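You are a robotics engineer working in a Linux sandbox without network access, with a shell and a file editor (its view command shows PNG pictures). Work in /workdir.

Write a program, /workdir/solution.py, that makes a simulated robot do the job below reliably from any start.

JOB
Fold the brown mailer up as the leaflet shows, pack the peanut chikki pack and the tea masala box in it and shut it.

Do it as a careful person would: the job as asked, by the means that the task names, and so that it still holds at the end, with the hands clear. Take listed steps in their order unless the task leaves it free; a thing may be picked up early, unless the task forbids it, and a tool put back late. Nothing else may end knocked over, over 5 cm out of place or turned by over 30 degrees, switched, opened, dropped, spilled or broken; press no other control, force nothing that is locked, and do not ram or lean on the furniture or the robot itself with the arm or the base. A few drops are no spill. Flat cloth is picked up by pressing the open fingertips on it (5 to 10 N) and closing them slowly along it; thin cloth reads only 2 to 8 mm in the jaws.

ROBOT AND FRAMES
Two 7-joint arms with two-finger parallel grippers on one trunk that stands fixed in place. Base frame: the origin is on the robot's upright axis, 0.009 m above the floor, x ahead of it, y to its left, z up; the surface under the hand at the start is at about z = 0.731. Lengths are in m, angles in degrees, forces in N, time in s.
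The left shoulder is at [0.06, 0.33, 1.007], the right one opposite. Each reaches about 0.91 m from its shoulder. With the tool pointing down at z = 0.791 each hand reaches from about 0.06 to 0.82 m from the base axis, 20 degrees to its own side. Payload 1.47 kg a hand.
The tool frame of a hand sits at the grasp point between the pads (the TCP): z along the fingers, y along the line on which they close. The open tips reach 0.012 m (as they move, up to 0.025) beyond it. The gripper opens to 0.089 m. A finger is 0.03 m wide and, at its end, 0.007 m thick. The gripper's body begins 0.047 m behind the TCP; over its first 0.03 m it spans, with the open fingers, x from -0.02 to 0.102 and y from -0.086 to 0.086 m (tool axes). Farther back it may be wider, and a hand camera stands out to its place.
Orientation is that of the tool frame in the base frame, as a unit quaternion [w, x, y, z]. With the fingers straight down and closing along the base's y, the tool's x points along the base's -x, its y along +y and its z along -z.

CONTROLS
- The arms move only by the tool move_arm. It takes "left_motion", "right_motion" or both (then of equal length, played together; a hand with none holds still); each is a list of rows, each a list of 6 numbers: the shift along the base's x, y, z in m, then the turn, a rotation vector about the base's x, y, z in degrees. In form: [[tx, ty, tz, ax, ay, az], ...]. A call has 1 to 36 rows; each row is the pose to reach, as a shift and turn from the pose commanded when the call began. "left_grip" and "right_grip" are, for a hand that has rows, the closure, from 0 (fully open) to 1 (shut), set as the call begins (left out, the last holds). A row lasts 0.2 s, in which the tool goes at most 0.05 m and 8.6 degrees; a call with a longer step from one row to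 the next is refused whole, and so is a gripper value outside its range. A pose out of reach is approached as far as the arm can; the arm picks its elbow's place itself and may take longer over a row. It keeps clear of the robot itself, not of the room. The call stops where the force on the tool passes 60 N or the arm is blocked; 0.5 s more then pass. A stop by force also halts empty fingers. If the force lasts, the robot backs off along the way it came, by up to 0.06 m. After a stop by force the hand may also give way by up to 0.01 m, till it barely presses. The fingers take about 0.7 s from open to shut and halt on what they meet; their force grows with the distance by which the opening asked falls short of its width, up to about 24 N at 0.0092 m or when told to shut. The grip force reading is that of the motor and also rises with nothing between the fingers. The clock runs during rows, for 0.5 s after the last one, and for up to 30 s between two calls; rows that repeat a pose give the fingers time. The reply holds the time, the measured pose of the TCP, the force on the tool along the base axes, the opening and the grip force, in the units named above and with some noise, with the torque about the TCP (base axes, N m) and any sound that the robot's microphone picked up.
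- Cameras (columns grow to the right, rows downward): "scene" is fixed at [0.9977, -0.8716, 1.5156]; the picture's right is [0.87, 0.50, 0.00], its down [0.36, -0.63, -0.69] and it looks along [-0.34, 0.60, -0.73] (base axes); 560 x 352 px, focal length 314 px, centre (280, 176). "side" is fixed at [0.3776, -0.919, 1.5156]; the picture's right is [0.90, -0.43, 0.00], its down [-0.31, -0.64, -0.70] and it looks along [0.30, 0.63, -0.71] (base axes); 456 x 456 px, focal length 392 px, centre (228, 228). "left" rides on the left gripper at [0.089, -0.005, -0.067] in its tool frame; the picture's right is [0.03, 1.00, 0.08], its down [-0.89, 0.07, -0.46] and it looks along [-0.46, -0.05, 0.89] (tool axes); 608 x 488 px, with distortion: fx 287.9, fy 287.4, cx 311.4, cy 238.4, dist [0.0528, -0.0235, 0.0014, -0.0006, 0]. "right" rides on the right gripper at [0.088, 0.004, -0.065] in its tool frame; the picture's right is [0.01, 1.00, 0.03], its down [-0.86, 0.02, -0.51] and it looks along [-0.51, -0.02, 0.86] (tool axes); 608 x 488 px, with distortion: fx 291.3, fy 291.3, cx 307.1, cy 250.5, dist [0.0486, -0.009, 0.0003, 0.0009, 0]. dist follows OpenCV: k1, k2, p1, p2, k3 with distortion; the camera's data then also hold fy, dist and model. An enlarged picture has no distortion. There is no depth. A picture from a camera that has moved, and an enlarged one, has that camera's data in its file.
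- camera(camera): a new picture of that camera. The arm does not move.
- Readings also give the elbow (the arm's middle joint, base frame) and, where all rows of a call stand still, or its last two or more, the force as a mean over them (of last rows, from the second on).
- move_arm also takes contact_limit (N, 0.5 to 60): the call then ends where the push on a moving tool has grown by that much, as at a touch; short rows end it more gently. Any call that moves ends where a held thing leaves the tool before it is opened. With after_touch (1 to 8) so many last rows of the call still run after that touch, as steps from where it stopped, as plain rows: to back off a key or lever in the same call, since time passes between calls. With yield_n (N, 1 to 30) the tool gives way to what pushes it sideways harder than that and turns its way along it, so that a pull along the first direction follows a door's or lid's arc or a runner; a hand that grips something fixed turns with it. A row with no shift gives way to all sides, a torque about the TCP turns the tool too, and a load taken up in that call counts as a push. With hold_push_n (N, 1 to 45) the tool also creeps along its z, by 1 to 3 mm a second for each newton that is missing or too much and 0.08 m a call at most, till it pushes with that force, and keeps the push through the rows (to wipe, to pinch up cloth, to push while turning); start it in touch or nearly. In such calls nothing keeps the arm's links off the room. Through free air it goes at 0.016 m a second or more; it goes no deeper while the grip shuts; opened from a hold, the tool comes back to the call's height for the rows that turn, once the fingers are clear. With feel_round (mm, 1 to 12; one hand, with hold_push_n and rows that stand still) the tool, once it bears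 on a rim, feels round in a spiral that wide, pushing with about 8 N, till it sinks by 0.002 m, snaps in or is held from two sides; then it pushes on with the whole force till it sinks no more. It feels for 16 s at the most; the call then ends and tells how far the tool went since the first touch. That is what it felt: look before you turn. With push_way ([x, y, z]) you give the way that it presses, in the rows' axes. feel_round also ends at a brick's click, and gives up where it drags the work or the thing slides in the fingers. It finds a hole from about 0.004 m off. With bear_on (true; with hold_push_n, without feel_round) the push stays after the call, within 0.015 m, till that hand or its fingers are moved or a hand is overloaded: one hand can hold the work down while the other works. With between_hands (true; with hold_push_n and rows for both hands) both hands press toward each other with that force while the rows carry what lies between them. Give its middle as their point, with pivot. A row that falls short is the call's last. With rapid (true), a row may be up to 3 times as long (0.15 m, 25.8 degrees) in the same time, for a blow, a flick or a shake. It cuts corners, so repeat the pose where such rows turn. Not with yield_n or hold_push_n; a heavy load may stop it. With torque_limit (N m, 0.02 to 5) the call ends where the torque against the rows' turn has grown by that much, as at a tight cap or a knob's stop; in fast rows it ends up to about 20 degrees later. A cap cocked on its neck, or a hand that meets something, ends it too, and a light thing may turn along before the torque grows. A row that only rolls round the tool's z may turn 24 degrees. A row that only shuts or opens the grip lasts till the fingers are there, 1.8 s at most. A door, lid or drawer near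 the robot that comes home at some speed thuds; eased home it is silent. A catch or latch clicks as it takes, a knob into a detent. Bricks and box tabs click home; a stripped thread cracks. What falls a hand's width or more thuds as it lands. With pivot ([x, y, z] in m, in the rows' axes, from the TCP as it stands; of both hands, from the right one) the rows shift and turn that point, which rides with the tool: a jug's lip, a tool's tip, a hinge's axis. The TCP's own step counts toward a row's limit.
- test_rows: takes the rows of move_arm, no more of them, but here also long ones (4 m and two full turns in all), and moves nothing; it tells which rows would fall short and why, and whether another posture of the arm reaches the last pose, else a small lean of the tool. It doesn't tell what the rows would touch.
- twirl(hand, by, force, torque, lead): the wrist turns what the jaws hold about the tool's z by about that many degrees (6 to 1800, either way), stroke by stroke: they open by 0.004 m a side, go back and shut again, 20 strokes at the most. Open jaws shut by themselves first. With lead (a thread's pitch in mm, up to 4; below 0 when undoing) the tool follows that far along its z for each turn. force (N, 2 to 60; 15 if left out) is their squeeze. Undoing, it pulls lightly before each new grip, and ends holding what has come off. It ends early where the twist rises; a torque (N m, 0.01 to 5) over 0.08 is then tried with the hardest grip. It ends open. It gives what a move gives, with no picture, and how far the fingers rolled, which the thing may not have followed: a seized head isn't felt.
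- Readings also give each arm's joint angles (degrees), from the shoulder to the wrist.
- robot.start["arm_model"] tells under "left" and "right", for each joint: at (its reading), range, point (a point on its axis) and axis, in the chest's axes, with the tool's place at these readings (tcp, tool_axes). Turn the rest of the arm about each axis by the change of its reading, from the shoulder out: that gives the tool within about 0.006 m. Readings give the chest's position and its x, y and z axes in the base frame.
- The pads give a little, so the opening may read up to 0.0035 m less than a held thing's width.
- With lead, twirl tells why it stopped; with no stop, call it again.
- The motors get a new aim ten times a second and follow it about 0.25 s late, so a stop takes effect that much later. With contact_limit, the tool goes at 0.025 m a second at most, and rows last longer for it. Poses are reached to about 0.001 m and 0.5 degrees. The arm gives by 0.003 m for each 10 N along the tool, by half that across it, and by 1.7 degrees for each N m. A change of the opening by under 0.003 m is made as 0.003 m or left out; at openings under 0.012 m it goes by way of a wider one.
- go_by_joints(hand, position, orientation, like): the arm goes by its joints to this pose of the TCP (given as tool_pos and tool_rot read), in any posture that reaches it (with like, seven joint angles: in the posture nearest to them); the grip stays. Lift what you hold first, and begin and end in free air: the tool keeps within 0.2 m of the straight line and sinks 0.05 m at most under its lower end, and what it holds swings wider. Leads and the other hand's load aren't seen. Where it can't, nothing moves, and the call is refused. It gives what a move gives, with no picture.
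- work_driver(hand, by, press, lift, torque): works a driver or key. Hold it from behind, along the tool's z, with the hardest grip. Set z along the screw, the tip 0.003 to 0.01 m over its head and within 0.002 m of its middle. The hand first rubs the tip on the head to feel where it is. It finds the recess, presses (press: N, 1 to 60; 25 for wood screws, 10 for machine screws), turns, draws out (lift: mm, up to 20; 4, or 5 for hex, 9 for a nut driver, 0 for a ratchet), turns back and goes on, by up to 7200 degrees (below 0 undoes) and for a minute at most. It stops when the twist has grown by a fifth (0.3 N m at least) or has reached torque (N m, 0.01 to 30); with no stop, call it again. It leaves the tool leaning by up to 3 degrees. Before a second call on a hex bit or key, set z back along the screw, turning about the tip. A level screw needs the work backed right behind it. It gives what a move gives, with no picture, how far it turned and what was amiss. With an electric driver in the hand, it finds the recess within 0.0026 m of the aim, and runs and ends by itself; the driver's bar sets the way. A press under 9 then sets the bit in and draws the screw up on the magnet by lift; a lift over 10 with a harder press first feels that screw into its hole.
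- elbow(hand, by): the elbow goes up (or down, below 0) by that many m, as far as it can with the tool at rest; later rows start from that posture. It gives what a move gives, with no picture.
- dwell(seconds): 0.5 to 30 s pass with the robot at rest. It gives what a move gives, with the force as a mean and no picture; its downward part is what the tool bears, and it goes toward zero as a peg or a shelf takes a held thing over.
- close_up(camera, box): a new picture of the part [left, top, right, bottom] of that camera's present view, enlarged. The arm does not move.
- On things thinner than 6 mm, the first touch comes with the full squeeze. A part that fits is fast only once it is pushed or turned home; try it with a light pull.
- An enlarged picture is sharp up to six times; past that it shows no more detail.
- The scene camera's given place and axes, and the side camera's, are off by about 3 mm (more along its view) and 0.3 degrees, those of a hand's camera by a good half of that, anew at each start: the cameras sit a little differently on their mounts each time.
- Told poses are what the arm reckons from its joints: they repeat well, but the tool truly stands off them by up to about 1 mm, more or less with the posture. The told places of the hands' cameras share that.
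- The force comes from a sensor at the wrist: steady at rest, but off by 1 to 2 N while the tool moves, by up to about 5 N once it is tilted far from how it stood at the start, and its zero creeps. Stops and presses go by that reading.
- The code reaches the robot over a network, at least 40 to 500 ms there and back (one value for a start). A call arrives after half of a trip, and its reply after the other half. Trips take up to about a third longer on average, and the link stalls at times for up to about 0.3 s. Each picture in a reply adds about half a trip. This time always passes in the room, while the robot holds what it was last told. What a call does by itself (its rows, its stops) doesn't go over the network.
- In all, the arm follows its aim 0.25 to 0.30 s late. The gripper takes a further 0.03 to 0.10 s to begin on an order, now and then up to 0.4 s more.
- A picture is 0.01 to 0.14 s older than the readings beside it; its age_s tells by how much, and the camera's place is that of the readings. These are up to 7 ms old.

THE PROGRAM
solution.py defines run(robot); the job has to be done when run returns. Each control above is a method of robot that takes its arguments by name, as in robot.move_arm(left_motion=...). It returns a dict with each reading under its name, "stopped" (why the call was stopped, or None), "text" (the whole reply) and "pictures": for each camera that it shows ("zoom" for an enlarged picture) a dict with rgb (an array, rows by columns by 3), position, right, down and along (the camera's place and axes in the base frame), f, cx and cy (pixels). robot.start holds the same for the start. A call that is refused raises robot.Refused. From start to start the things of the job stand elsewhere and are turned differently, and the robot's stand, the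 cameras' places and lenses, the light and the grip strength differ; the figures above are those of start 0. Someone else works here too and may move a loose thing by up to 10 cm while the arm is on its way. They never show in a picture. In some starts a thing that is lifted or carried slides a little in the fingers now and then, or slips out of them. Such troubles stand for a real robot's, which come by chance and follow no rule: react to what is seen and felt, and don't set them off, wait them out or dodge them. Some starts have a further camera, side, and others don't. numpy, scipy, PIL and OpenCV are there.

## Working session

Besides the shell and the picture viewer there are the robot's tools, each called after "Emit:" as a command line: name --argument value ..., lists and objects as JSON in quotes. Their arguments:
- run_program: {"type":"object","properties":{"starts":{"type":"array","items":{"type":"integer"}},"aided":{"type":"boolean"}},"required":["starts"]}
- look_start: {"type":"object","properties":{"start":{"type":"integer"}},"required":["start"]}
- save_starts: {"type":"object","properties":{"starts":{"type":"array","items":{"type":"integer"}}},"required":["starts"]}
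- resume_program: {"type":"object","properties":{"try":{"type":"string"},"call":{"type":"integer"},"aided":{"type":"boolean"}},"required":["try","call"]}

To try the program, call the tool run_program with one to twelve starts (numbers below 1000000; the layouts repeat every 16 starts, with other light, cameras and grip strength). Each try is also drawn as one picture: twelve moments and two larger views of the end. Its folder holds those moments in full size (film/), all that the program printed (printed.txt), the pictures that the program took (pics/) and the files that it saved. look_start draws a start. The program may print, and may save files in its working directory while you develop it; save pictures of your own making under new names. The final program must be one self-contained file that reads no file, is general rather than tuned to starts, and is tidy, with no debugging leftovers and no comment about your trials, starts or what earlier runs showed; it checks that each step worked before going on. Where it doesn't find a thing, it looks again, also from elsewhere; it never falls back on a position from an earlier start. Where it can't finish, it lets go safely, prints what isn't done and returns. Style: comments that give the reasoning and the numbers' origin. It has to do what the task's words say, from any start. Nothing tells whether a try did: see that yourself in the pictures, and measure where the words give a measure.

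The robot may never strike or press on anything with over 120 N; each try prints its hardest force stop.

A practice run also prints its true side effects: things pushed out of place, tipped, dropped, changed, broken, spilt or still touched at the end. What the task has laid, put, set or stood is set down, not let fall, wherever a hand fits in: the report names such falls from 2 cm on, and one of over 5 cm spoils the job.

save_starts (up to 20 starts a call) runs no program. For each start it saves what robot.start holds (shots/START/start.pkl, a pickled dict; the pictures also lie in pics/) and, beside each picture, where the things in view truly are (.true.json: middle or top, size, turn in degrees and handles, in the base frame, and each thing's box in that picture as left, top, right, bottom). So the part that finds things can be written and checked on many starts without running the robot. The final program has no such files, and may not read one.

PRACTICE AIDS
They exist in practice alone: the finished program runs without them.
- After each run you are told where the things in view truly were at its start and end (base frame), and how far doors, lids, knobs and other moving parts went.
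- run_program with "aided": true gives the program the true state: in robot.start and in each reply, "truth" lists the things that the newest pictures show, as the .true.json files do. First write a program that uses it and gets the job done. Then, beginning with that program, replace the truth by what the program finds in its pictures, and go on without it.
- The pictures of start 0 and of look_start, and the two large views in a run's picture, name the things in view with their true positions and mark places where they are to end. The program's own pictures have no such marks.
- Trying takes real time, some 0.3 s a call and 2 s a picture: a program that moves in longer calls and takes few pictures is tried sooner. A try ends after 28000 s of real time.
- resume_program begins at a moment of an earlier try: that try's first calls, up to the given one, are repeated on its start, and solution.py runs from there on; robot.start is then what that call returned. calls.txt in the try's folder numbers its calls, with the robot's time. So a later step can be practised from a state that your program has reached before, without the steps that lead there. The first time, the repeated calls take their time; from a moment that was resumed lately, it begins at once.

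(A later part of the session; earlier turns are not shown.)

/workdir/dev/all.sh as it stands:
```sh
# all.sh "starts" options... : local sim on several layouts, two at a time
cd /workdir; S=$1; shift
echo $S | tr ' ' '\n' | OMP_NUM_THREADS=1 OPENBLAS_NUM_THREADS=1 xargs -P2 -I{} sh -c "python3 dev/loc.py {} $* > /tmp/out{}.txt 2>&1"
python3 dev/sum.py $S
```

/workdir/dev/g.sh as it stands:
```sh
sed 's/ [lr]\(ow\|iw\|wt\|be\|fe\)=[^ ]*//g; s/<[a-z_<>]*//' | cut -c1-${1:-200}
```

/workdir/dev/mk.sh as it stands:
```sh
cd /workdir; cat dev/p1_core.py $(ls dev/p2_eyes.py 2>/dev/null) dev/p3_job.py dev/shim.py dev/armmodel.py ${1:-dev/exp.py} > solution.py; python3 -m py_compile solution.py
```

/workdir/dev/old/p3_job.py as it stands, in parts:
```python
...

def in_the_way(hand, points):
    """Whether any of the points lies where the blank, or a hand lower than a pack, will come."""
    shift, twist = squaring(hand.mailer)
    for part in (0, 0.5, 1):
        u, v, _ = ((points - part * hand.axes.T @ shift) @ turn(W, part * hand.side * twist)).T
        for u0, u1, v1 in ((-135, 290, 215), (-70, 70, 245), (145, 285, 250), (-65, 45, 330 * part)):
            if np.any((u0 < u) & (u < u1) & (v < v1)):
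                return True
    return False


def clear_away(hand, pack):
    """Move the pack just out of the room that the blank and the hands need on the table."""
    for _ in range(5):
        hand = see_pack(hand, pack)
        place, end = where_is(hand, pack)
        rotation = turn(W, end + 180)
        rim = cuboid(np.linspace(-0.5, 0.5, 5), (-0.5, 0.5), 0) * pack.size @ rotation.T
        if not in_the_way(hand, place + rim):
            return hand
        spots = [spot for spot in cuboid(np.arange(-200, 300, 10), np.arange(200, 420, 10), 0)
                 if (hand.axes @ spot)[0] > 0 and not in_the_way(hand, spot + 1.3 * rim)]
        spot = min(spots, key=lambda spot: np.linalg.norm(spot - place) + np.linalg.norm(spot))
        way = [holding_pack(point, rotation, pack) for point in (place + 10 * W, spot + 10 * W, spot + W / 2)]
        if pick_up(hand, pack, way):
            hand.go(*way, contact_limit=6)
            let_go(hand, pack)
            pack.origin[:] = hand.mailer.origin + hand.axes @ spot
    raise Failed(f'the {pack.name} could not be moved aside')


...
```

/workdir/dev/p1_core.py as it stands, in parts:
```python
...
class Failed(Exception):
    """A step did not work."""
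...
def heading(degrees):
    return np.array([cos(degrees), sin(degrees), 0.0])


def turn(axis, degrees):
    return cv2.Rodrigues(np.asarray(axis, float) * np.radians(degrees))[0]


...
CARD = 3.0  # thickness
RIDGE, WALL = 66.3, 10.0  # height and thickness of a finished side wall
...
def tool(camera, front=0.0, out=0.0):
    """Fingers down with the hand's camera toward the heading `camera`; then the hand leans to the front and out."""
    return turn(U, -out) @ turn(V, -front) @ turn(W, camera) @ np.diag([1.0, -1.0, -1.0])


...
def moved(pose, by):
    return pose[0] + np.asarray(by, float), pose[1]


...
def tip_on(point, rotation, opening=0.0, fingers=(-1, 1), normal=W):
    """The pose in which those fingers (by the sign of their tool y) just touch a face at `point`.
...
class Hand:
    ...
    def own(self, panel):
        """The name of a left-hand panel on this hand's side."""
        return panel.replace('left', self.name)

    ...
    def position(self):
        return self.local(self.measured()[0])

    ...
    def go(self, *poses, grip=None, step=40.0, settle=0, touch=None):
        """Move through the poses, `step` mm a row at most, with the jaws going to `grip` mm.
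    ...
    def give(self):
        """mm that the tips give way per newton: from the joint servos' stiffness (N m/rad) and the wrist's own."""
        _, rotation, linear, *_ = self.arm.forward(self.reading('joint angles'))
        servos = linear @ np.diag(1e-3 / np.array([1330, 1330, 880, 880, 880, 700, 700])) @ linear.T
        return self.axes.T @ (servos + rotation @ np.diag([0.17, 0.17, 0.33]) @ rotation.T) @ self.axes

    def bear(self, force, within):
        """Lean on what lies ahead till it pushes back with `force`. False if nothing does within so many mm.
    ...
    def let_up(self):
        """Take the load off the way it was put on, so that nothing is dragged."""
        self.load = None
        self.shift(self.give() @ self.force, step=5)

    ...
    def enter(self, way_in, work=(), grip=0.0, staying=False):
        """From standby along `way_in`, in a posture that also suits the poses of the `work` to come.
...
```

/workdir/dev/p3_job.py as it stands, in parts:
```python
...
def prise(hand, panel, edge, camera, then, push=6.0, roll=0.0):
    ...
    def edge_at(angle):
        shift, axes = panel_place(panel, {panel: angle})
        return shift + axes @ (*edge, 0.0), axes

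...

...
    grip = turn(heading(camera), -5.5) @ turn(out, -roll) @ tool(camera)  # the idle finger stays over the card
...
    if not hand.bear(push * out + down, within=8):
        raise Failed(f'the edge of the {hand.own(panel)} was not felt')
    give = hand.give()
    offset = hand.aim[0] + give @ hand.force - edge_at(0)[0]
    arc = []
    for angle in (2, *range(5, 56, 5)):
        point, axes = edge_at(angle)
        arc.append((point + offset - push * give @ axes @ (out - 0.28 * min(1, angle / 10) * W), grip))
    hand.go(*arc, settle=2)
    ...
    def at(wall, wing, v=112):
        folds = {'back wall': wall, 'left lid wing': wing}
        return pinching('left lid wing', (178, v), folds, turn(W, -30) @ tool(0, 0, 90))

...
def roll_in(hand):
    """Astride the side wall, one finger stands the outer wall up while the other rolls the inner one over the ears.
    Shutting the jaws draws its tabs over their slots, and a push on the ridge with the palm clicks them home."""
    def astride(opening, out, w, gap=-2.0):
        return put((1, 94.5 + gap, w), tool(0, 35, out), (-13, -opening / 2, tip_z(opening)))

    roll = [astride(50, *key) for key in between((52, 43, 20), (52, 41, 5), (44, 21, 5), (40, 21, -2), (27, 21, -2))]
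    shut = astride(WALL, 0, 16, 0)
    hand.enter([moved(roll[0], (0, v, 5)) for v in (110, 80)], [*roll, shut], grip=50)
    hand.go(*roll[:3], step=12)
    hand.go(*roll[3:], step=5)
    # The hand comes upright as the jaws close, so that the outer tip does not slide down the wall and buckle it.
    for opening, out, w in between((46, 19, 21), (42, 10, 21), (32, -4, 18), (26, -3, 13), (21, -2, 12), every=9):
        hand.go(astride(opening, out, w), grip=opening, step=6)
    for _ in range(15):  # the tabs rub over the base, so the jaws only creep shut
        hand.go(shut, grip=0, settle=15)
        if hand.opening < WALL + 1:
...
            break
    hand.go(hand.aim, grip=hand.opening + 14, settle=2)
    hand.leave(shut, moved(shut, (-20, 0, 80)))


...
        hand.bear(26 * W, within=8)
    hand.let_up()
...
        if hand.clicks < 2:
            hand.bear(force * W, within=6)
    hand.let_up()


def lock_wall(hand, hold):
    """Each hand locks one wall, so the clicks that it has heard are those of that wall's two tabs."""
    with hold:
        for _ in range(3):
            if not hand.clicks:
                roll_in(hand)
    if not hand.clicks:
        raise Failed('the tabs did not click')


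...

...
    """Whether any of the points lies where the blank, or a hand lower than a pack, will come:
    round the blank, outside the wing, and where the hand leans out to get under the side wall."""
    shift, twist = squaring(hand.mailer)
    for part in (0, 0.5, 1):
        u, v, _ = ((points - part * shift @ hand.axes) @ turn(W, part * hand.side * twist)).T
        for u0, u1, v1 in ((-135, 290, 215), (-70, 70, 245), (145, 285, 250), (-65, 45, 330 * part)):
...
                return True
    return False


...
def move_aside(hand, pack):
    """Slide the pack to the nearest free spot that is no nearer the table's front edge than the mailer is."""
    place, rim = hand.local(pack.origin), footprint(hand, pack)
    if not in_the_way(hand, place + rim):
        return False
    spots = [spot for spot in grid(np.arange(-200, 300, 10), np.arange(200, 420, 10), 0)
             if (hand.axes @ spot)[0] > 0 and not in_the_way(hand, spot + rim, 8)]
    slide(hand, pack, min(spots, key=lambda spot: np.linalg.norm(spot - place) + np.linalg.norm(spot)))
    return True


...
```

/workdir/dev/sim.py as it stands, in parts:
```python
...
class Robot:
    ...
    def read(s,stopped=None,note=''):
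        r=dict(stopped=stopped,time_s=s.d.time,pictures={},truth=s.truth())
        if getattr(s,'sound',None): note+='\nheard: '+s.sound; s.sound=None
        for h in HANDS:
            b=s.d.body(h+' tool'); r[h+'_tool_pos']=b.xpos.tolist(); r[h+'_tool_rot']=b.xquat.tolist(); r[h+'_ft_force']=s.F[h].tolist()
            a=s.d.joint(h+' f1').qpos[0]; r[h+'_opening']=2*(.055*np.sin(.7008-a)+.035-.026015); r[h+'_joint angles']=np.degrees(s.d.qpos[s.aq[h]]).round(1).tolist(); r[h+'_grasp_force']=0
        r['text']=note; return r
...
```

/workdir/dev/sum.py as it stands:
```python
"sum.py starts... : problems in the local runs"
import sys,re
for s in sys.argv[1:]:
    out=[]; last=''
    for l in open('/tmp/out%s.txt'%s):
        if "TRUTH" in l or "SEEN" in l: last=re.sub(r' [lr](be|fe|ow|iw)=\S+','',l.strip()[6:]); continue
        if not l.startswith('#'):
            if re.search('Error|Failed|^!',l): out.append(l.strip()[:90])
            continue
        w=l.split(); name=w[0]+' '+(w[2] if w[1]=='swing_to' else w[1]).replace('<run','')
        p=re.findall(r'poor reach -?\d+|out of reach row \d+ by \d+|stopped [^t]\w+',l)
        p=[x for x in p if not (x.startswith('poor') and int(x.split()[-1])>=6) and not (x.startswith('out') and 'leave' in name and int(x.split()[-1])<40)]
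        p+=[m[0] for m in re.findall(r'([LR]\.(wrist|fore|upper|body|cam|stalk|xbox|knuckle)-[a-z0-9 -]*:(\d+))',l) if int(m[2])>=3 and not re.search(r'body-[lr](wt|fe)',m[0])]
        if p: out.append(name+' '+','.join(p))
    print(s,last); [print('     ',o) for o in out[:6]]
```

View /workdir/runs/038_start18/film.png

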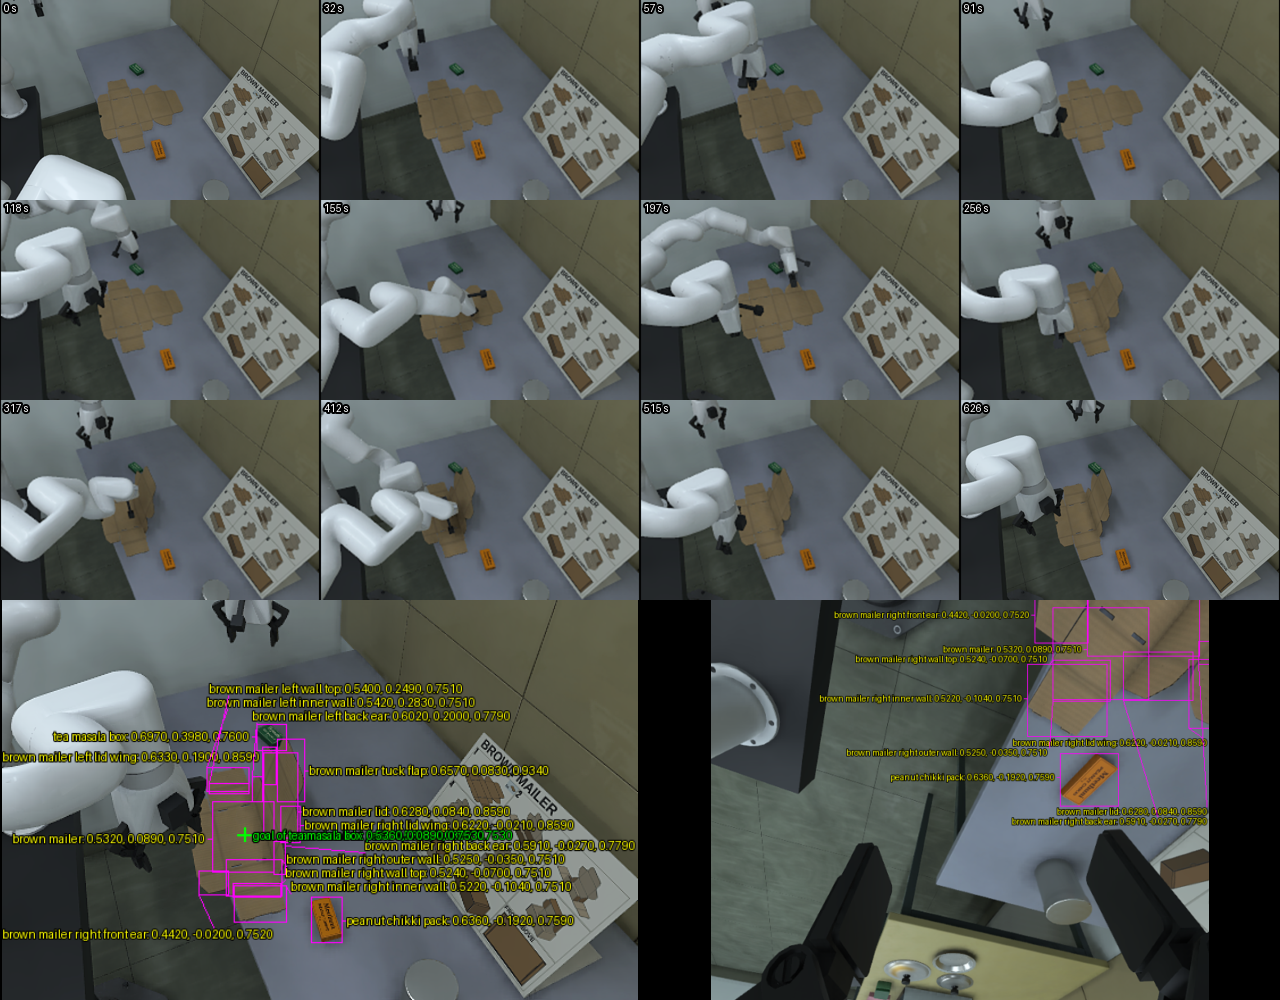

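```bash
cd /workdir; python3 - <<'E'
s=open('dev/p3_job.py').read()
a=s.index("    grip = turn(heading(camera), -5.5)"); b=s.index("    if not hand.bear(push * out + down")
s=s[:a]+'''    def at(outside, w):
        return tip_on((*edge, w) + outside * out, grip, opening, [-1])

    # The tip has to meet a 3 mm edge, which may overhang the table, so the card's own face gives the height.
    grip = turn(heading(camera), -5.5) @ turn(out, -roll) @ tool(camera)  # the idle finger stays over the card
    hand.enter([at(-10, w) for w in (70, 35, 6)], then, grip=opening)
    if not hand.bear(3 * W, within=8):
        raise Failed(f'the {hand.own(panel)} was not felt')
    table = hand.position[2] - at(-10, CARD)[0][2]
    hand.go(at(-10, table + 5), at(7, table + 5), at(7, table + 0.4), step=8, settle=2)
    down = 3 * W * hand.bear(3 * W, within=1.5)
    hand.go(moved(hand.aim, -3 * out) if down.any() else at(0, table + 0.2), step=3, settle=2)
'''+s[b:]
a=s.index("def press_home(hand):"); b=s.index("def lock_wall(hand, hold):")
s=s[:a]+'''def press_home(hand, home):
    """Push the pinched wall's tabs through their slots; at the pose `home` the palm has the ridge level."""
    if hand.bear(15 * W, within=8):  # the pads' friction starts the tabs
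        hand.bear(26 * W, within=8)
    hand.let_up()
    hand.go(hand.aim, grip=WALL, settle=5)  # loose enough to slide, close enough to keep the tabs over the slots
    hand.go(moved(home, -32 * hand.give() @ W), step=12, settle=3)  # briskly, or they catch only half way in
    for force in (38, 48):
        if hand.clicks < 2:
            hand.bear(force * W, within=6)
    hand.let_up()


'''+s[b:]
s=s.replace("            press_home(hand)\n","            press_home(hand, moved(shut, -6.5 * W))\n")
s=s.replace("def in_the_way(hand, points):","def in_the_way(hand, points, margin=0):")
s=s.replace("if np.any((u0 < u) & (u < u1) & (v < v1)):","if np.any((u0 - margin < u) & (u < u1 + margin) & (v < v1 + margin)):")
s=s.replace("not in_the_way(hand, spot + 1.3 * rim)]","not in_the_way(hand, spot + rim, 8)]")
open('dev/p3_job.py','w').write(s)
E
sh dev/mk.sh; sh dev/all.sh "18 3"; grep -h "NOTE\|^t " /tmp/out{18,3}.txt; grep -h "prise\|press_home" /tmp/out18.txt | sh dev/g.sh 150 | head -22
```

```text
18 492 bw=90 fw=89 llw=87 lwt=85 l=90 rlw=88 rwt=85 tf=89 | [567.2 100.9 750. ] -2.7
3 528 bw=90 fw=89 llw=87 lwt=85 l=91 rlw=87 rwt=85 tf=88 | [589.9  17.2 745. ] 2.0
t 911.9799999922583
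t 969.8999999908887
#52  prise l [185.  104.3  22.8] F [0. 0. 0.] o75.0  L.finger-llw:3
#54  prise l [185.  102.7  22.3] F [0.  1.3 2.3] o75.4  L.finger-table:4
#57  prise l [185.   76.7  67. ] F [0.3 5.2 3.8] o76.1  L.finger-table:2 L.pad-llw:6 L.finger-llw:6
#58  prise l [183.3 106.6  63.5] F [0. 0. 0.] o60.0  L.finger-llw:9 L.pad-llw:5
#117 swing_to enter l [-130.   260.   230.1] F [0. 0. 0.] o88.9 ['poor reach 12 [ 32. -22. -33. 133. -13.  66.  96.]']
#123  prise l [-85.3  32.   21.1] F [0. 0. 0.] o75.0  L.finger-fw:1
#125  prise l [-83.3  32.1  20.5] F [-1.5 -0.   2.6] o75.4  L.finger-table:3
#129  prise l [-52.9  32.6  70.7] F [-7.5  0.5  4.7] o76.6  L.pad-fw:8 L.finger-table:2 L.finger-fw:9
#130  prise l [-84.7  33.2  69.5] F [0. 0. 0.] o60.0  L.finger-fw:11
#245  prise r [ -0.  191.8  21. ] F [0. 0. 0.] o75.0  R.finger-riw:2
#247  prise r [ -0.  189.9  20.5] F [-0.   1.4  2.4] o75.4  R.finger-table:4
#250  prise r [ -0.3 158.3  75.6] F [-0.3  4.4  3.3] o76.0  R.finger-table:2 R.pad-riw:7 R.finger-riw:6
#251  prise r [ -1.8 190.4  73.6] F [0. 0. 0.] o60.0  R.finger-riw:15
#292 BEAR press_home r [-3.1 89.  42.2] [ 0.  0. 15.] F [ 0.4  2.5 14. ] True o10.1 [  0.  -85.7   5.3]
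#293 BEAR press_home r [-3.1 89.3 41.6] [ 0.  0. 26.] F [ 0.2 -0.3 23.9] True o10.1 [  0.  -85.7   5.3]
#295  press_home r [-3.  89.6 41.7] F [-0.2 -1.7  0.3] o11.0  R.pad-row:9 R.pad-riw:6
#296  press_home r [-3.6 89.5 38. ] F [-1.9  0.9 35.1] o10.7  R.pad-row:4 R.pad-riw:6 R.body-rwt:33
#322  prise l [ -0.  191.8  21. ] F [0. 0. 0.] o75.0  L.finger-liw:1
#324  prise l [ -0.2 189.7  20.6] F [0.1 1.2 2. ] o75.3  L.finger-table:5
#327  prise l [ -0.2 158.   75.7] F [0.1 4.8 4.3] o76.1  L.finger-table:3 L.pad-liw:8 L.finger-liw:6
#328  prise l [ -1.6 189.5  72.8] F [0. 0. 0.] o60.0  L.finger-liw:15
#360 BEAR press_home l [-2.1 90.4 42.5] [ 0.  0. 15.] F [ 0.4  0.2 14. ] True o9.8 [ 0.  87.2  5.3]
```

Emit:
run_program --starts '[18,20,29,1,6,7]' --aided true

```text
start 18: the program ran to its end; ended at 1382 s after 664 calls; force stops 0; side effects: none; picture: runs/039_start18/film.png
truly, at the start (base frame, m): brown mailer middle [0.557, 0.119, 0.751], turned -94.0 degrees; peanut chikki pack middle [0.634, -0.142, 0.759], turned -95.0 degrees; brown mailer inside top [0.561, 0.119, 0.753], turned -94.0 degrees; tea masala box middle [0.7, 0.386, 0.76], turned -72.0 degrees
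truly, at the end (base frame, m): brown mailer middle [0.56, 0.093, 0.751], turned -98.0 degrees; peanut chikki pack middle [0.572, 0.126, 0.762], turned -8.0 degrees; brown mailer inside top [0.564, 0.093, 0.753], turned -98.0 degrees; tea masala box middle [0.565, 0.057, 0.763], turned -10.0 degrees; brown mailer right wall top middle [0.547, 0.004, 0.814], turned to 93.3 degrees (shut 90.0, open 0.0); brown mailer right front ear middle [0.517, 0.008, 0.782], turned to 89.5 degrees (shut 90.0, open 0.0); brown mailer left wall top middle [0.572, 0.183, 0.814], turned to 92.8 degrees (shut 90.0, open 0.0); brown mailer right outer wall middle [0.547, 0.001, 0.783], turned to 89.6 degrees (shut 90.0, open 0.0); brown mailer right lid wing middle [0.548, 0.012, 0.791], turned to 88.7 degrees (shut 90.0, open 0.0); brown mailer right inner wall middle [0.548, 0.008, 0.783], turned to 86.3 degrees (shut 90.0, open 0.0); brown mailer left lid wing middle [0.572, 0.175, 0.791], turned to 89.0 degrees (shut 90.0, open 0.0); brown mailer left front ear middle [0.542, 0.187, 0.782], turned to 89.5 degrees (shut 90.0, open 0.0); brown mailer right back ear middle [0.576, 0.0, 0.781], turned to 89.5 degrees (shut 90.0, open 0.0); brown mailer lid middle [0.56, 0.093, 0.814], turned to 89.2 degrees (shut 90.0, open 0.0); brown mailer left outer wall middle [0.573, 0.186, 0.783], turned to 89.6 degrees (shut 90.0, open 0.0); brown mailer left inner wall middle [0.572, 0.179, 0.783], turned to 86.5 degrees (shut 90.0, open 0.0)
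truly, parts that move: brown mailer right inner wall turns from 90 (shut) to 0 (open) degrees: 0 at the start, 0 to 110.9 on the way, 86.3 at the end; brown mailer right wall top turns from 90 (shut) to 0 (open) degrees: 0 at the start, 0 to 94.1 on the way, 93.3 at the end; brown mailer right front ear turns from 90 (shut) to 0 (open) degrees: -0 at the start, -0 to 163.3 on the way, 89.5 at the end; brown mailer right outer wall turns from 90 (shut) to 0 (open) degrees: -0 at the start, -0 to 101.8 on the way, 89.6 at the end; brown mailer right back ear turns from 90 (shut) to 0 (open) degrees: 0 at the start, 0 to 158.3 on the way, 89.5 at the end; brown mailer front wall turns from 90 (shut) to 0 (open) degrees: -0 at the start, -0 to 126.5 on the way, 89.3 at the end; brown mailer back wall turns from 90 (shut) to 0 (open) degrees: -0 at the start, -0 to 130.5 on the way, 91.1 at the end; brown mailer left outer wall turns from 90 (shut) to 0 (open) degrees: -0 at the start, -0 to 90.4 on the way, 89.6 at the end
Trying the front wall again: the front wall slipped off the pad.
Trying the peanut chikki pack again: the pack slipped out of the fingers.

start 20: the program ran to its end; ended at 1258 s after 569 calls; force stops 0; side effects: none; picture: runs/039_start20/film.png
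truly, at the start (base frame, m): brown mailer middle [0.603, -0.073, 0.733], turned -110.0 degrees; peanut chikki pack middle [0.691, 0.315, 0.74], turned -95.0 degrees; brown mailer inside top [0.607, -0.075, 0.734], turned -110.0 degrees; tea masala box middle [0.668, -0.331, 0.742], turned -121.0 degrees; brown mailer left front ear middle [0.563, 0.062, 0.733], turned to -0.0 degrees (shut 90.0, open 0.0); brown mailer left wall top middle [0.658, 0.077, 0.733], turned to 0.0 degrees (shut 90.0, open 0.0); brown mailer left outer wall middle [0.646, 0.044, 0.733], turned to -0.0 degrees (shut 90.0, open 0.0); brown mailer left inner wall middle [0.67, 0.109, 0.733], turned to 0.0 degrees (shut 90.0, open 0.0); brown mailer front wall middle [0.523, -0.044, 0.733], turned to 0.0 degrees (shut 90.0, open 0.0); brown mailer right front ear middle [0.485, -0.151, 0.733], turned to -0.0 degrees (shut 90.0, open 0.0); brown mailer right inner wall middle [0.536, -0.256, 0.733], turned to 0.0 degrees (shut 90.0, open 0.0); brown mailer right wall top middle [0.548, -0.223, 0.733], turned to 0.0 degrees (shut 90.0, open 0.0); brown mailer right outer wall middle [0.56, -0.191, 0.733], turned to -0.0 degrees (shut 90.0, open 0.0); brown mailer left back ear middle [0.721, 0.004, 0.733], turned to 0.0 degrees (shut 90.0, open 0.0); cleaner bottle middle [0.58, 0.488, 0.857], turned -8.0 degrees; brown mailer back wall middle [0.683, -0.103, 0.733], turned to -0.0 degrees (shut 90.0, open 0.0)
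truly, at the end (base frame, m): brown mailer middle [0.598, -0.054, 0.733], turned -90.0 degrees; peanut chikki pack middle [0.606, -0.088, 0.743], turned 180.0 degrees; brown mailer inside top [0.602, -0.053, 0.734], turned -90.0 degrees; tea masala box middle [0.611, -0.02, 0.745], turned 0.0 degrees; brown mailer right wall top middle [0.598, -0.144, 0.796], turned to 91.7 degrees (shut 90.0, open 0.0); brown mailer left wall top middle [0.597, 0.037, 0.796], turned to 84.6 degrees (shut 90.0, open 0.0); brown mailer right front ear middle [0.567, -0.144, 0.763], turned to 89.5 degrees (shut 90.0, open 0.0); brown mailer right outer wall middle [0.598, -0.147, 0.765], turned to 89.6 degrees (shut 90.0, open 0.0); brown mailer right lid wing middle [0.598, -0.135, 0.773], turned to 91.3 degrees (shut 90.0, open 0.0); brown mailer right inner wall middle [0.598, -0.14, 0.765], turned to 87.6 degrees (shut 90.0, open 0.0); brown mailer left lid wing middle [0.597, 0.028, 0.773], turned to 91.1 degrees (shut 90.0, open 0.0); brown mailer left front ear middle [0.567, 0.036, 0.763], turned to 89.5 degrees (shut 90.0, open 0.0); brown mailer left outer wall middle [0.597, 0.04, 0.765], turned to 89.6 degrees (shut 90.0, open 0.0); brown mailer left inner wall middle [0.597, 0.033, 0.766], turned to 94.7 degrees (shut 90.0, open 0.0); brown mailer right back ear middle [0.628, -0.143, 0.763], turned to 89.5 degrees (shut 90.0, open 0.0); brown mailer lid middle [0.598, -0.054, 0.796], turned to 88.8 degrees (shut 90.0, open 0.0)
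truly, parts that move: brown mailer left front ear turns from 90 (shut) to 0 (open) degrees: -0 at the start, -0 to 162.3 on the way, 89.5 at the end; brown mailer left wall top turns from 90 (shut) to 0 (open) degrees: 0 at the start, 0 to 86 on the way, 84.6 at the end; brown mailer left outer wall turns from 90 (shut) to 0 (open) degrees: -0 at the start, -0 to 101 on the way, 89.6 at the end; brown mailer left inner wall turns from 90 (shut) to 0 (open) degrees: 0 at the start, 0 to 119.3 on the way, 94.7 at the end; brown mailer front wall turns from 90 (shut) to 0 (open) degrees: 0 at the start, 0 to 126.2 on the way, 89.2 at the end; brown mailer right front ear turns from 90 (shut) to 0 (open) degrees: -0 at the start, -0 to 156.4 on the way, 89.5 at the end; brown mailer right inner wall turns from 90 (shut) to 0 (open) degrees: 0 at the start, 0 to 108.2 on the way, 87.6 at the end; brown mailer right wall top turns from 90 (shut) to 0 (open) degrees: 0 at the start, 0 to 98.9 on the way, 91.7 at the end

start 29: the program ran to its end; ended at 1044 s after 453 calls; force stops 0; side effects: none; picture: runs/039_start29/film.png
truly, at the start (base frame, m): brown mailer middle [0.589, -0.074, 0.739], turned -73.0 degrees; peanut chikki pack middle [0.679, 0.268, 0.746], turned -116.0 degrees; brown mailer inside top [0.593, -0.073, 0.74], turned -73.0 degrees; tea masala box middle [0.689, -0.37, 0.748], turned -66.0 degrees; brown mailer left inner wall middle [0.531, 0.111, 0.739], turned to 0.0 degrees (shut 90.0, open 0.0); brown mailer right front ear middle [0.542, -0.208, 0.739], turned to -0.0 degrees (shut 90.0, open 0.0); brown mailer left wall top middle [0.541, 0.079, 0.739], turned to 0.0 degrees (shut 90.0, open 0.0); brown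 mailer right inner wall middle [0.646, -0.259, 0.739], turned to 0.0 degrees (shut 90.0, open 0.0); brown mailer right wall top middle [0.636, -0.227, 0.739], turned to 0.0 degrees (shut 90.0, open 0.0); brown mailer left back ear middle [0.635, 0.06, 0.739], turned to 0.0 degrees (shut 90.0, open 0.0); brown mailer left outer wall middle [0.552, 0.045, 0.739], turned to -0.0 degrees (shut 90.0, open 0.0); brown mailer right outer wall middle [0.626, -0.193, 0.739], turned to -0.0 degrees (shut 90.0, open 0.0); brown mailer left lid wing middle [0.719, 0.077, 0.739], turned to 0.0 degrees (shut 90.0, open 0.0); brown mailer front wall middle [0.507, -0.099, 0.739], turned to -0.0 degrees (shut 90.0, open 0.0); brown mailer left front ear middle [0.475, 0.01, 0.739], turned to -0.0 degrees (shut 90.0, open 0.0); cleaner bottle middle [0.802, 0.41, 0.863], turned -23.0 degrees
truly, at the end (base frame, m): brown mailer middle [0.633, -0.102, 0.739], turned -68.0 degrees; peanut chikki pack middle [0.679, 0.268, 0.746], turned -116.0 degrees; brown mailer inside top [0.637, -0.101, 0.74], turned -68.0 degrees; tea masala box middle [0.837, -0.311, 0.748], turned -67.0 degrees; brown mailer right inner wall middle [0.672, -0.198, 0.817], turned to 49.3 degrees (shut 90.0, open 0.0); brown mailer right lid wing middle [0.757, -0.165, 0.848], turned to 0.2 degrees (shut 90.0, open 0.0); brown mailer right wall top middle [0.681, -0.22, 0.795], turned to 36.2 degrees (shut 90.0, open 0.0); brown mailer tuck flap middle [0.742, -0.057, 0.924], turned to 0.2 degrees (shut 90.0, open 0.0); brown mailer right front ear middle [0.631, -0.198, 0.774], turned to 94.5 degrees (shut 90.0, open 0.0); brown mailer right outer wall middle [0.675, -0.205, 0.765], turned to 56.8 degrees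 (shut 90.0, open 0.0); brown mailer lid middle [0.717, -0.068, 0.848], turned to -0.6 degrees (shut 90.0, open 0.0); brown mailer right back ear middle [0.705, -0.169, 0.775], turned to 92.7 degrees (shut 90.0, open 0.0); brown mailer left lid wing middle [0.677, 0.03, 0.848], turned to 1.4 degrees (shut 90.0, open 0.0); brown mailer left front ear middle [0.563, -0.034, 0.774], turned to 90.3 degrees (shut 90.0, open 0.0); brown mailer front wall middle [0.576, -0.126, 0.769], turned to 75.5 degrees (shut 90.0, open 0.0); brown mailer left inner wall middle [0.559, 0.077, 0.739], turned to 0.0 degrees (shut 90.0, open 0.0)
truly, parts that move: brown mailer left inner wall turns from 90 (shut) to 0 (open) degrees: 0 at the start, 0 to 0 on the way, 0 at the end; brown mailer right front ear turns from 90 (shut) to 0 (open) degrees: -0 at the start, -0 to 162.5 on the way, 94.5 at the end; brown mailer left wall top turns from 90 (shut) to 0 (open) degrees: 0 at the start, 0 to 0 on the way, -0 at the end; brown mailer right inner wall turns from 90 (shut) to 0 (open) degrees: 0 at the start, 0 to 89.1 on the way, 49.3 at the end; brown mailer right wall top turns from 90 (shut) to 0 (open) degrees: 0 at the start, 0 to 64.7 on the way, 36.2 at the end; brown mailer left back ear turns from 90 (shut) to 0 (open) degrees: 0 at the start, 0 to 154.2 on the way, 89.6 at the end; brown mailer left outer wall turns from 90 (shut) to 0 (open) degrees: -0 at the start, -0 to 0.5 on the way, 0 at the end; brown mailer right outer wall turns from 90 (shut) to 0 (open) degrees: -0 at the start, -0 to 102.1 on the way, 56.8 at the end
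Trying the right outer wall again: the right hand was stopped.
Trying the right outer wall again: something is in the way of the left hand.
Trying the right outer wall again: something is in the way of the right hand.
Trying the right outer wall again: something is in the way of the left hand.
Stopped, as the right outer wall could not be folded. Not done: folding the mailer up, packing it, shutting it.

start 1: the program ran to its end; ended at 1673 s after 659 calls; force stops 0; side effects: none; picture: runs/039_start1/film.png
truly, at the start (base frame, m): brown mailer middle [0.594, -0.035, 0.743], turned -111.0 degrees; peanut chikki pack middle [0.643, 0.304, 0.75], turned -104.0 degrees; brown mailer inside top [0.598, -0.036, 0.744], turned -111.0 degrees; tea masala box middle [0.589, -0.319, 0.751], turned -144.0 degrees; brown mailer right front ear middle [0.476, -0.112, 0.743], turned to -0.0 degrees (shut 90.0, open 0.0); brown mailer right inner wall middle [0.526, -0.217, 0.743], turned to 0.0 degrees (shut 90.0, open 0.0); brown mailer right wall top middle [0.538, -0.185, 0.743], turned to 0.0 degrees (shut 90.0, open 0.0); brown mailer right outer wall middle [0.55, -0.152, 0.743], turned to -0.0 degrees (shut 90.0, open 0.0); brown mailer left front ear middle [0.555, 0.101, 0.743], turned to -0.0 degrees (shut 90.0, open 0.0); brown mailer front wall middle [0.514, -0.005, 0.743], turned to 0.0 degrees (shut 90.0, open 0.0); brown mailer right back ear middle [0.633, -0.171, 0.743], turned to 0.0 degrees (shut 90.0, open 0.0); brown mailer left outer wall middle [0.638, 0.082, 0.743], turned to -0.0 degrees (shut 90.0, open 0.0); brown mailer left wall top middle [0.65, 0.115, 0.743], turned to 0.0 degrees (shut 90.0, open 0.0); brown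 mailer left inner wall middle [0.662, 0.147, 0.743], turned to 0.0 degrees (shut 90.0, open 0.0); brown mailer back wall middle [0.674, -0.065, 0.743], turned to -0.0 degrees (shut 90.0, open 0.0); brown mailer right lid wing middle [0.716, -0.193, 0.743], turned to 0.0 degrees (shut 90.0, open 0.0)
truly, at the end (base frame, m): brown mailer middle [0.584, -0.008, 0.743], turned -86.0 degrees; peanut chikki pack middle [0.596, -0.041, 0.753], turned -177.0 degrees; brown mailer inside top [0.588, -0.008, 0.744], turned -86.0 degrees; tea masala box middle [0.591, 0.028, 0.754], turned 5.0 degrees; brown mailer left wall top middle [0.578, 0.082, 0.806], turned to 92.0 degrees (shut 90.0, open 0.0); brown mailer right wall top middle [0.591, -0.098, 0.806], turned to 91.5 degrees (shut 90.0, open 0.0); brown mailer left front ear middle [0.547, 0.08, 0.773], turned to 89.5 degrees (shut 90.0, open 0.0); brown mailer left outer wall middle [0.577, 0.085, 0.775], turned to 89.6 degrees (shut 90.0, open 0.0); brown mailer left lid wing middle [0.579, 0.073, 0.782], turned to 91.3 degrees (shut 90.0, open 0.0); brown mailer left inner wall middle [0.578, 0.078, 0.775], turned to 87.4 degrees (shut 90.0, open 0.0); brown mailer right lid wing middle [0.591, -0.089, 0.782], turned to 91.3 degrees (shut 90.0, open 0.0); brown mailer right front ear middle [0.56, -0.1, 0.773], turned to 89.5 degrees (shut 90.0, open 0.0); brown mailer left back ear middle [0.607, 0.084, 0.773], turned to 89.5 degrees (shut 90.0, open 0.0); brown mailer right outer wall middle [0.591, -0.101, 0.775], turned to 89.6 degrees (shut 90.0, open 0.0); brown mailer lid middle [0.585, -0.008, 0.805], turned to 89.9 degrees (shut 90.0, open 0.0); brown mailer right inner wall middle [0.59, -0.094, 0.775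], turned to 87.8 degrees (shut 90.0, open 0.0)
truly, parts that move: brown mailer right front ear turns from 90 (shut) to 0 (open) degrees: -0 at the start, -0 to 156.6 on the way, 89.5 at the end; brown mailer right inner wall turns from 90 (shut) to 0 (open) degrees: 0 at the start, 0 to 109.4 on the way, 87.8 at the end; brown mailer right wall top turns from 90 (shut) to 0 (open) degrees: 0 at the start, 0 to 98.7 on the way, 91.5 at the end; brown mailer right outer wall turns from 90 (shut) to 0 (open) degrees: -0 at the start, -0 to 90.5 on the way, 89.6 at the end; brown mailer left front ear turns from 90 (shut) to 0 (open) degrees: -0 at the start, -0 to 162.3 on the way, 89.5 at the end; brown mailer front wall turns from 90 (shut) to 0 (open) degrees: 0 at the start, 0 to 130.7 on the way, 89.3 at the end; brown mailer right back ear turns from 90 (shut) to 0 (open) degrees: 0 at the start, 0 to 154.9 on the way, 89.5 at the end; brown mailer left outer wall turns from 90 (shut) to 0 (open) degrees: -0 at the start, -0 to 100.4 on the way, 89.6 at the end
Trying the tea masala box again: the tea masala box was not felt.
Trying the front wall again: the edge of the front wall was not felt.
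Trying the front wall again: the front wall slipped off the pad.

start 6: the program ran to its end; ended at 1376 s after 614 calls; force stops 0; side effects: none; picture: runs/039_start6/film.png
truly, at the start (base frame, m): brown mailer middle [0.588, 0.018, 0.733], turned -87.0 degrees; peanut chikki pack middle [0.682, 0.236, 0.741], turned -43.0 degrees; brown mailer inside top [0.592, 0.018, 0.735], turned -87.0 degrees; tea masala box middle [0.566, -0.29, 0.741], turned -76.0 degrees; brown mailer right front ear middle [0.51, -0.101, 0.733], turned to -0.0 degrees (shut 90.0, open 0.0); brown mailer left front ear middle [0.498, 0.127, 0.733], turned to -0.0 degrees (shut 90.0, open 0.0); brown mailer right wall top middle [0.596, -0.142, 0.733], turned to 0.0 degrees (shut 90.0, open 0.0); brown mailer right outer wall middle [0.594, -0.107, 0.733], turned to -0.0 degrees (shut 90.0, open 0.0); brown mailer right inner wall middle [0.598, -0.176, 0.733], turned to 0.0 degrees (shut 90.0, open 0.0); brown mailer front wall middle [0.503, 0.013, 0.733], turned to -0.0 degrees (shut 90.0, open 0.0); brown mailer left wall top middle [0.579, 0.177, 0.733], turned to 0.0 degrees (shut 90.0, open 0.0); brown mailer left inner wall middle [0.577, 0.211, 0.733], turned to 0.0 degrees (shut 90.0, open 0.0); brown mailer left outer wall middle [0.581, 0.142, 0.733], turned to -0.0 degrees (shut 90.0, open 0.0); brown mailer right back ear middle [0.678, -0.092, 0.733], turned to 0.0 degrees (shut 90.0, open 0.0); brown mailer left back ear middle [0.666, 0.136, 0.733], turned to 0.0 degrees (shut 90.0, open 0.0); brown mailer back wall middle [0.673, 0.022, 0.733], turned to -0.0 degrees (shut 90.0, open 0.0)
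truly, at the end (base frame, m): brown mailer middle [0.579, 0.005, 0.733], turned -95.0 degrees; peanut chikki pack middle [0.579, -0.027, 0.744], turned -6.0 degrees; tea masala box middle [0.59, 0.04, 0.744], turned -3.0 degrees; brown mailer right wall top middle [0.571, -0.085, 0.796], turned to 92.9 degrees (shut 90.0, open 0.0); brown mailer right front ear middle [0.54, -0.082, 0.764], turned to 89.5 degrees (shut 90.0, open 0.0); brown mailer left wall top middle [0.587, 0.095, 0.796], turned to 92.0 degrees (shut 90.0, open 0.0); brown mailer right outer wall middle [0.57, -0.088, 0.765], turned to 89.6 degrees (shut 90.0, open 0.0); brown mailer right lid wing middle [0.572, -0.076, 0.773], turned to 91.8 degrees (shut 90.0, open 0.0); brown mailer right inner wall middle [0.571, -0.081, 0.765], turned to 86.4 degrees (shut 90.0, open 0.0); brown mailer left lid wing middle [0.586, 0.087, 0.773], turned to 90.3 degrees (shut 90.0, open 0.0); brown mailer right back ear middle [0.6, -0.087, 0.763], turned to 89.5 degrees (shut 90.0, open 0.0); brown mailer left front ear middle [0.556, 0.098, 0.764], turned to 89.5 degrees (shut 90.0, open 0.0); brown mailer left outer wall middle [0.587, 0.098, 0.765], turned to 89.6 degrees (shut 90.0, open 0.0); brown mailer left inner wall middle [0.586, 0.091, 0.765], turned to 87.4 degrees (shut 90.0, open 0.0); brown mailer lid middle [0.579, 0.005, 0.796], turned to 89.2 degrees (shut 90.0, open 0.0); brown mailer left back ear middle [0.616, 0.092, 0.763], turned to 89.5 degrees (shut 90.0, open 0.0)
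truly, parts that move: brown mailer right front ear turns from 90 (shut) to 0 (open) degrees: -0 at the start, -0 to 162.3 on the way, 89.5 at the end; brown mailer left front ear turns from 90 (shut) to 0 (open) degrees: -0 at the start, -0 to 154.8 on the way, 89.5 at the end; brown mailer right wall top turns from 90 (shut) to 0 (open) degrees: 0 at the start, 0 to 94.1 on the way, 92.9 at the end; brown mailer right outer wall turns from 90 (shut) to 0 (open) degrees: -0 at the start, -0 to 100 on the way, 89.6 at the end; brown mailer right inner wall turns from 90 (shut) to 0 (open) degrees: 0 at the start, 0 to 132.6 on the way, 86.4 at the end; brown mailer front wall turns from 90 (shut) to 0 (open) degrees: -0 at the start, -0 to 126.1 on the way, 89.2 at the end; brown mailer left wall top turns from 90 (shut) to 0 (open) degrees: 0 at the start, 0 to 98.9 on the way, 92 at the end; brown mailer left inner wall turns from 90 (shut) to 0 (open) degrees: 0 at the start, 0 to 109.5 on the way, 87.4 at the end
Trying the peanut chikki pack again: the pack slipped out of the fingers.

start 7: the program ran to its end; ended at 1439 s after 588 calls; force stops 0; side effects: none; picture: runs/039_start7/film.png
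truly, at the start (base frame, m): brown mailer middle [0.594, -0.065, 0.747], turned -124.0 degrees; peanut chikki pack middle [0.636, 0.237, 0.753], turned -107.0 degrees; brown mailer inside top [0.597, -0.068, 0.748], turned -124.0 degrees; tea masala box middle [0.6, -0.372, 0.755], turned -83.0 degrees; brown mailer right inner wall middle [0.484, -0.226, 0.747], turned to 0.0 degrees (shut 90.0, open 0.0); brown mailer front wall middle [0.523, -0.017, 0.747], turned to 0.0 degrees (shut 90.0, open 0.0); brown mailer left front ear middle [0.588, 0.076, 0.747], turned to -0.0 degrees (shut 90.0, open 0.0); brown mailer right wall top middle [0.504, -0.197, 0.747], turned to 0.0 degrees (shut 90.0, open 0.0); brown mailer right front ear middle [0.46, -0.112, 0.747], turned to -0.0 degrees (shut 90.0, open 0.0); brown mailer right outer wall middle [0.523, -0.168, 0.747], turned to -0.0 degrees (shut 90.0, open 0.0); brown mailer right back ear middle [0.599, -0.207, 0.747], turned to 0.0 degrees (shut 90.0, open 0.0); brown mailer left outer wall middle [0.664, 0.038, 0.747], turned to -0.0 degrees (shut 90.0, open 0.0); brown mailer left wall top middle [0.684, 0.067, 0.747], turned to 0.0 degrees (shut 90.0, open 0.0); brown mailer left inner wall middle [0.703, 0.095, 0.747], turned to 0.0 degrees (shut 90.0, open 0.0); brown mailer right lid wing middle [0.674, -0.248, 0.747], turned to 0.0 degrees (shut 90.0, open 0.0); brown mailer back wall middle [0.664, -0.114, 0.747], turned to -0.0 degrees (shut 90.0, open 0.0)
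truly, at the end (base frame, m): brown mailer middle [0.588, -0.046, 0.747], turned -99.0 degrees; peanut chikki pack middle [0.587, -0.082, 0.756], turned 171.0 degrees; brown mailer inside top [0.592, -0.047, 0.748], turned -99.0 degrees; tea masala box middle [0.602, -0.015, 0.758], turned -9.0 degrees; brown mailer right wall top middle [0.574, -0.136, 0.81], turned to 91.8 degrees (shut 90.0, open 0.0); brown mailer left wall top middle [0.602, 0.043, 0.81], turned to 84.9 degrees (shut 90.0, open 0.0); brown mailer right front ear middle [0.544, -0.131, 0.777], turned to 89.5 degrees (shut 90.0, open 0.0); brown mailer right outer wall middle [0.573, -0.139, 0.778], turned to 89.6 degrees (shut 90.0, open 0.0); brown mailer right lid wing middle [0.575, -0.128, 0.786], turned to 89.0 degrees (shut 90.0, open 0.0); brown mailer right inner wall middle [0.574, -0.132, 0.778], turned to 87.5 degrees (shut 90.0, open 0.0); brown mailer left lid wing middle [0.602, 0.035, 0.786], turned to 89.0 degrees (shut 90.0, open 0.0); brown mailer left front ear middle [0.572, 0.047, 0.777], turned to 89.5 degrees (shut 90.0, open 0.0); brown mailer right back ear middle [0.603, -0.14, 0.776], turned to 89.5 degrees (shut 90.0, open 0.0); brown mailer lid middle [0.588, -0.046, 0.809], turned to 89.5 degrees (shut 90.0, open 0.0); brown mailer left outer wall middle [0.603, 0.046, 0.778], turned to 89.6 degrees (shut 90.0, open 0.0); brown mailer left inner wall middle [0.602, 0.039, 0.779], turned to 94.5 degrees (shut 90.0, open 0.0)
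truly, parts that move: brown mailer right inner wall turns from 90 (shut) to 0 (open) degrees: 0 at the start, 0 to 108.9 on the way, 87.5 at the end; brown mailer front wall turns from 90 (shut) to 0 (open) degrees: 0 at the start, 0 to 126.4 on the way, 89.2 at the end; brown mailer left front ear turns from 90 (shut) to 0 (open) degrees: -0 at the start, -0 to 163.8 on the way, 89.5 at the end; brown mailer right wall top turns from 90 (shut) to 0 (open) degrees: 0 at the start, 0 to 98.9 on the way, 91.8 at the end; brown mailer right front ear turns from 90 (shut) to 0 (open) degrees: -0 at the start, -0 to 156.2 on the way, 89.5 at the end; brown mailer right outer wall turns from 90 (shut) to 0 (open) degrees: -0 at the start, -0 to 90.4 on the way, 89.6 at the end; brown mailer right back ear turns from 90 (shut) to 0 (open) degrees: 0 at the start, 0 to 154.7 on the way, 89.5 at the end; brown mailer left outer wall turns from 90 (shut) to 0 (open) degrees: -0 at the start, -0 to 103.1 on the way, 89.6 at the end
```

```bash
cd /workdir; grep -m1 -B22 -A14 "NOTE" runs/039_start29/log.txt | grep -v "look" | sh dev/g.sh 230
```

```text
  SEEN #285 bw=59 fw=64 rlw=3(+3) tf=-2 | [582.1 -58.1 738.4] 0.9 err [0.7 0.7 1. ] 0.3 
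#289  holding_ears r [ 2.1 84.4 79.1] F [-0.3  0.3  4.1] o84.3  
#290  holding_ears r [ 1.6 84.3 81.5] F [-0.5 -0.2  4.9] o72.8  
#291  holding_ears r [ 1.5 84.1 83. ] F [-0.3  0.4  5.3] o59.1  
#292  holding_ears r [ 1.1 84.  82.8] F [-0.7 -0.2  4.4] o49.6  
#293  holding_ears r [ 0.9 84.  81.2] F [-0.8 -0.5  5.6] o39.5  
#294  holding_ears r [ 0.6 84.1 79.4] F [-1.8  0.6  5.6] o26.9  
#298  pinch l [-6.2 89.4 51. ] F [-0.5  0.4  0.2] o3.1  
#302 BEAR holding_ears l [-6.8 89.3 44.1] [ 0.  0. 30.] F [-0.4 -0.4 27.2] True o2.8 
  SEEN #306 bw=90 fw=91 | [583.3 -57.4 738.4] 1.2 err [1.1 1.6 1. ] 0.4 
#310  roll_in r [ -1.6 104.8  77. ] F [0.4 1.7 0.6] o49.6  
#311  roll_in r [-0.1 85.7 57.7] F [0.3 4.2 4.4] o50.7  
#312  roll_in r [-0.5 82.5 55.3] F [0.2 3.6 3.1] o46.8  
#313  roll_in r [-1.3 79.7 53.1] F [-0.3  3.   4.6] o42.8  
#314  roll_in r [-1.5 78.8 49.5] F [0.5 2.8 3.8] o37.5  
#317  back_out r [-1.5 78.3 49.3] F [-0.3 -0.2 -0.5] o42.3  
#320  back_out l [-9.4 91.9 41.6] F [-0.  -0.1  0.1] o12.9  
  SEEN #325 bw=72 fw=76 rlw=2 | [581.1 -56.5 738.4] 0.8 err [0.3 0.9 1. ] 0.2 
  NOTE Trying the right outer wall again: the right hand was stopped.
  PACK p #330 [102.2 324.9   0. ] 63 [85.6 40.1 19.1] err [-0.2  1.7] -0.0 [-1.4  0.1  1.1]
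  PACK t #334 [ 105.5 -316.3    0. ] 114 [82.5 48.2 19. ] err [ 1.9 -1.4] 0.4 [-3.5 -0.8 -2. ]
#338  holding_ears r [ 5.1 80.  89.1] F [ 0.1 -2.8 11.2] o62.4  
#339  holding_ears r [ 4.4 80.  89.2] F [-2.5 -2.7 12.7] o59.1  
#340  holding_ears r [ 4.2 80.2 89. ] F [-1.5 -2.2 12. ] o54.3  
#341  holding_ears r [ 4.4 79.8 89. ] F [-2.5 -3.8 13.3] o46.5  
#342  holding_ears r [ 3.3 79.6 89.3] F [-3.4 -3.  15. ] o42.3  
#343  holding_ears r [ 3.7 79.1 89.6] F [-2.5 -2.9 17.2] o34.7  
#346  enter l [-2.6 90.2 62.8] F [0.3 0.1 1. ] o24.1 ["stopped in row 3 (left hand): the force on the tool changed by as much as was asked; the commanded pose now lies on the row's line, as far along as the tool got"] 
```

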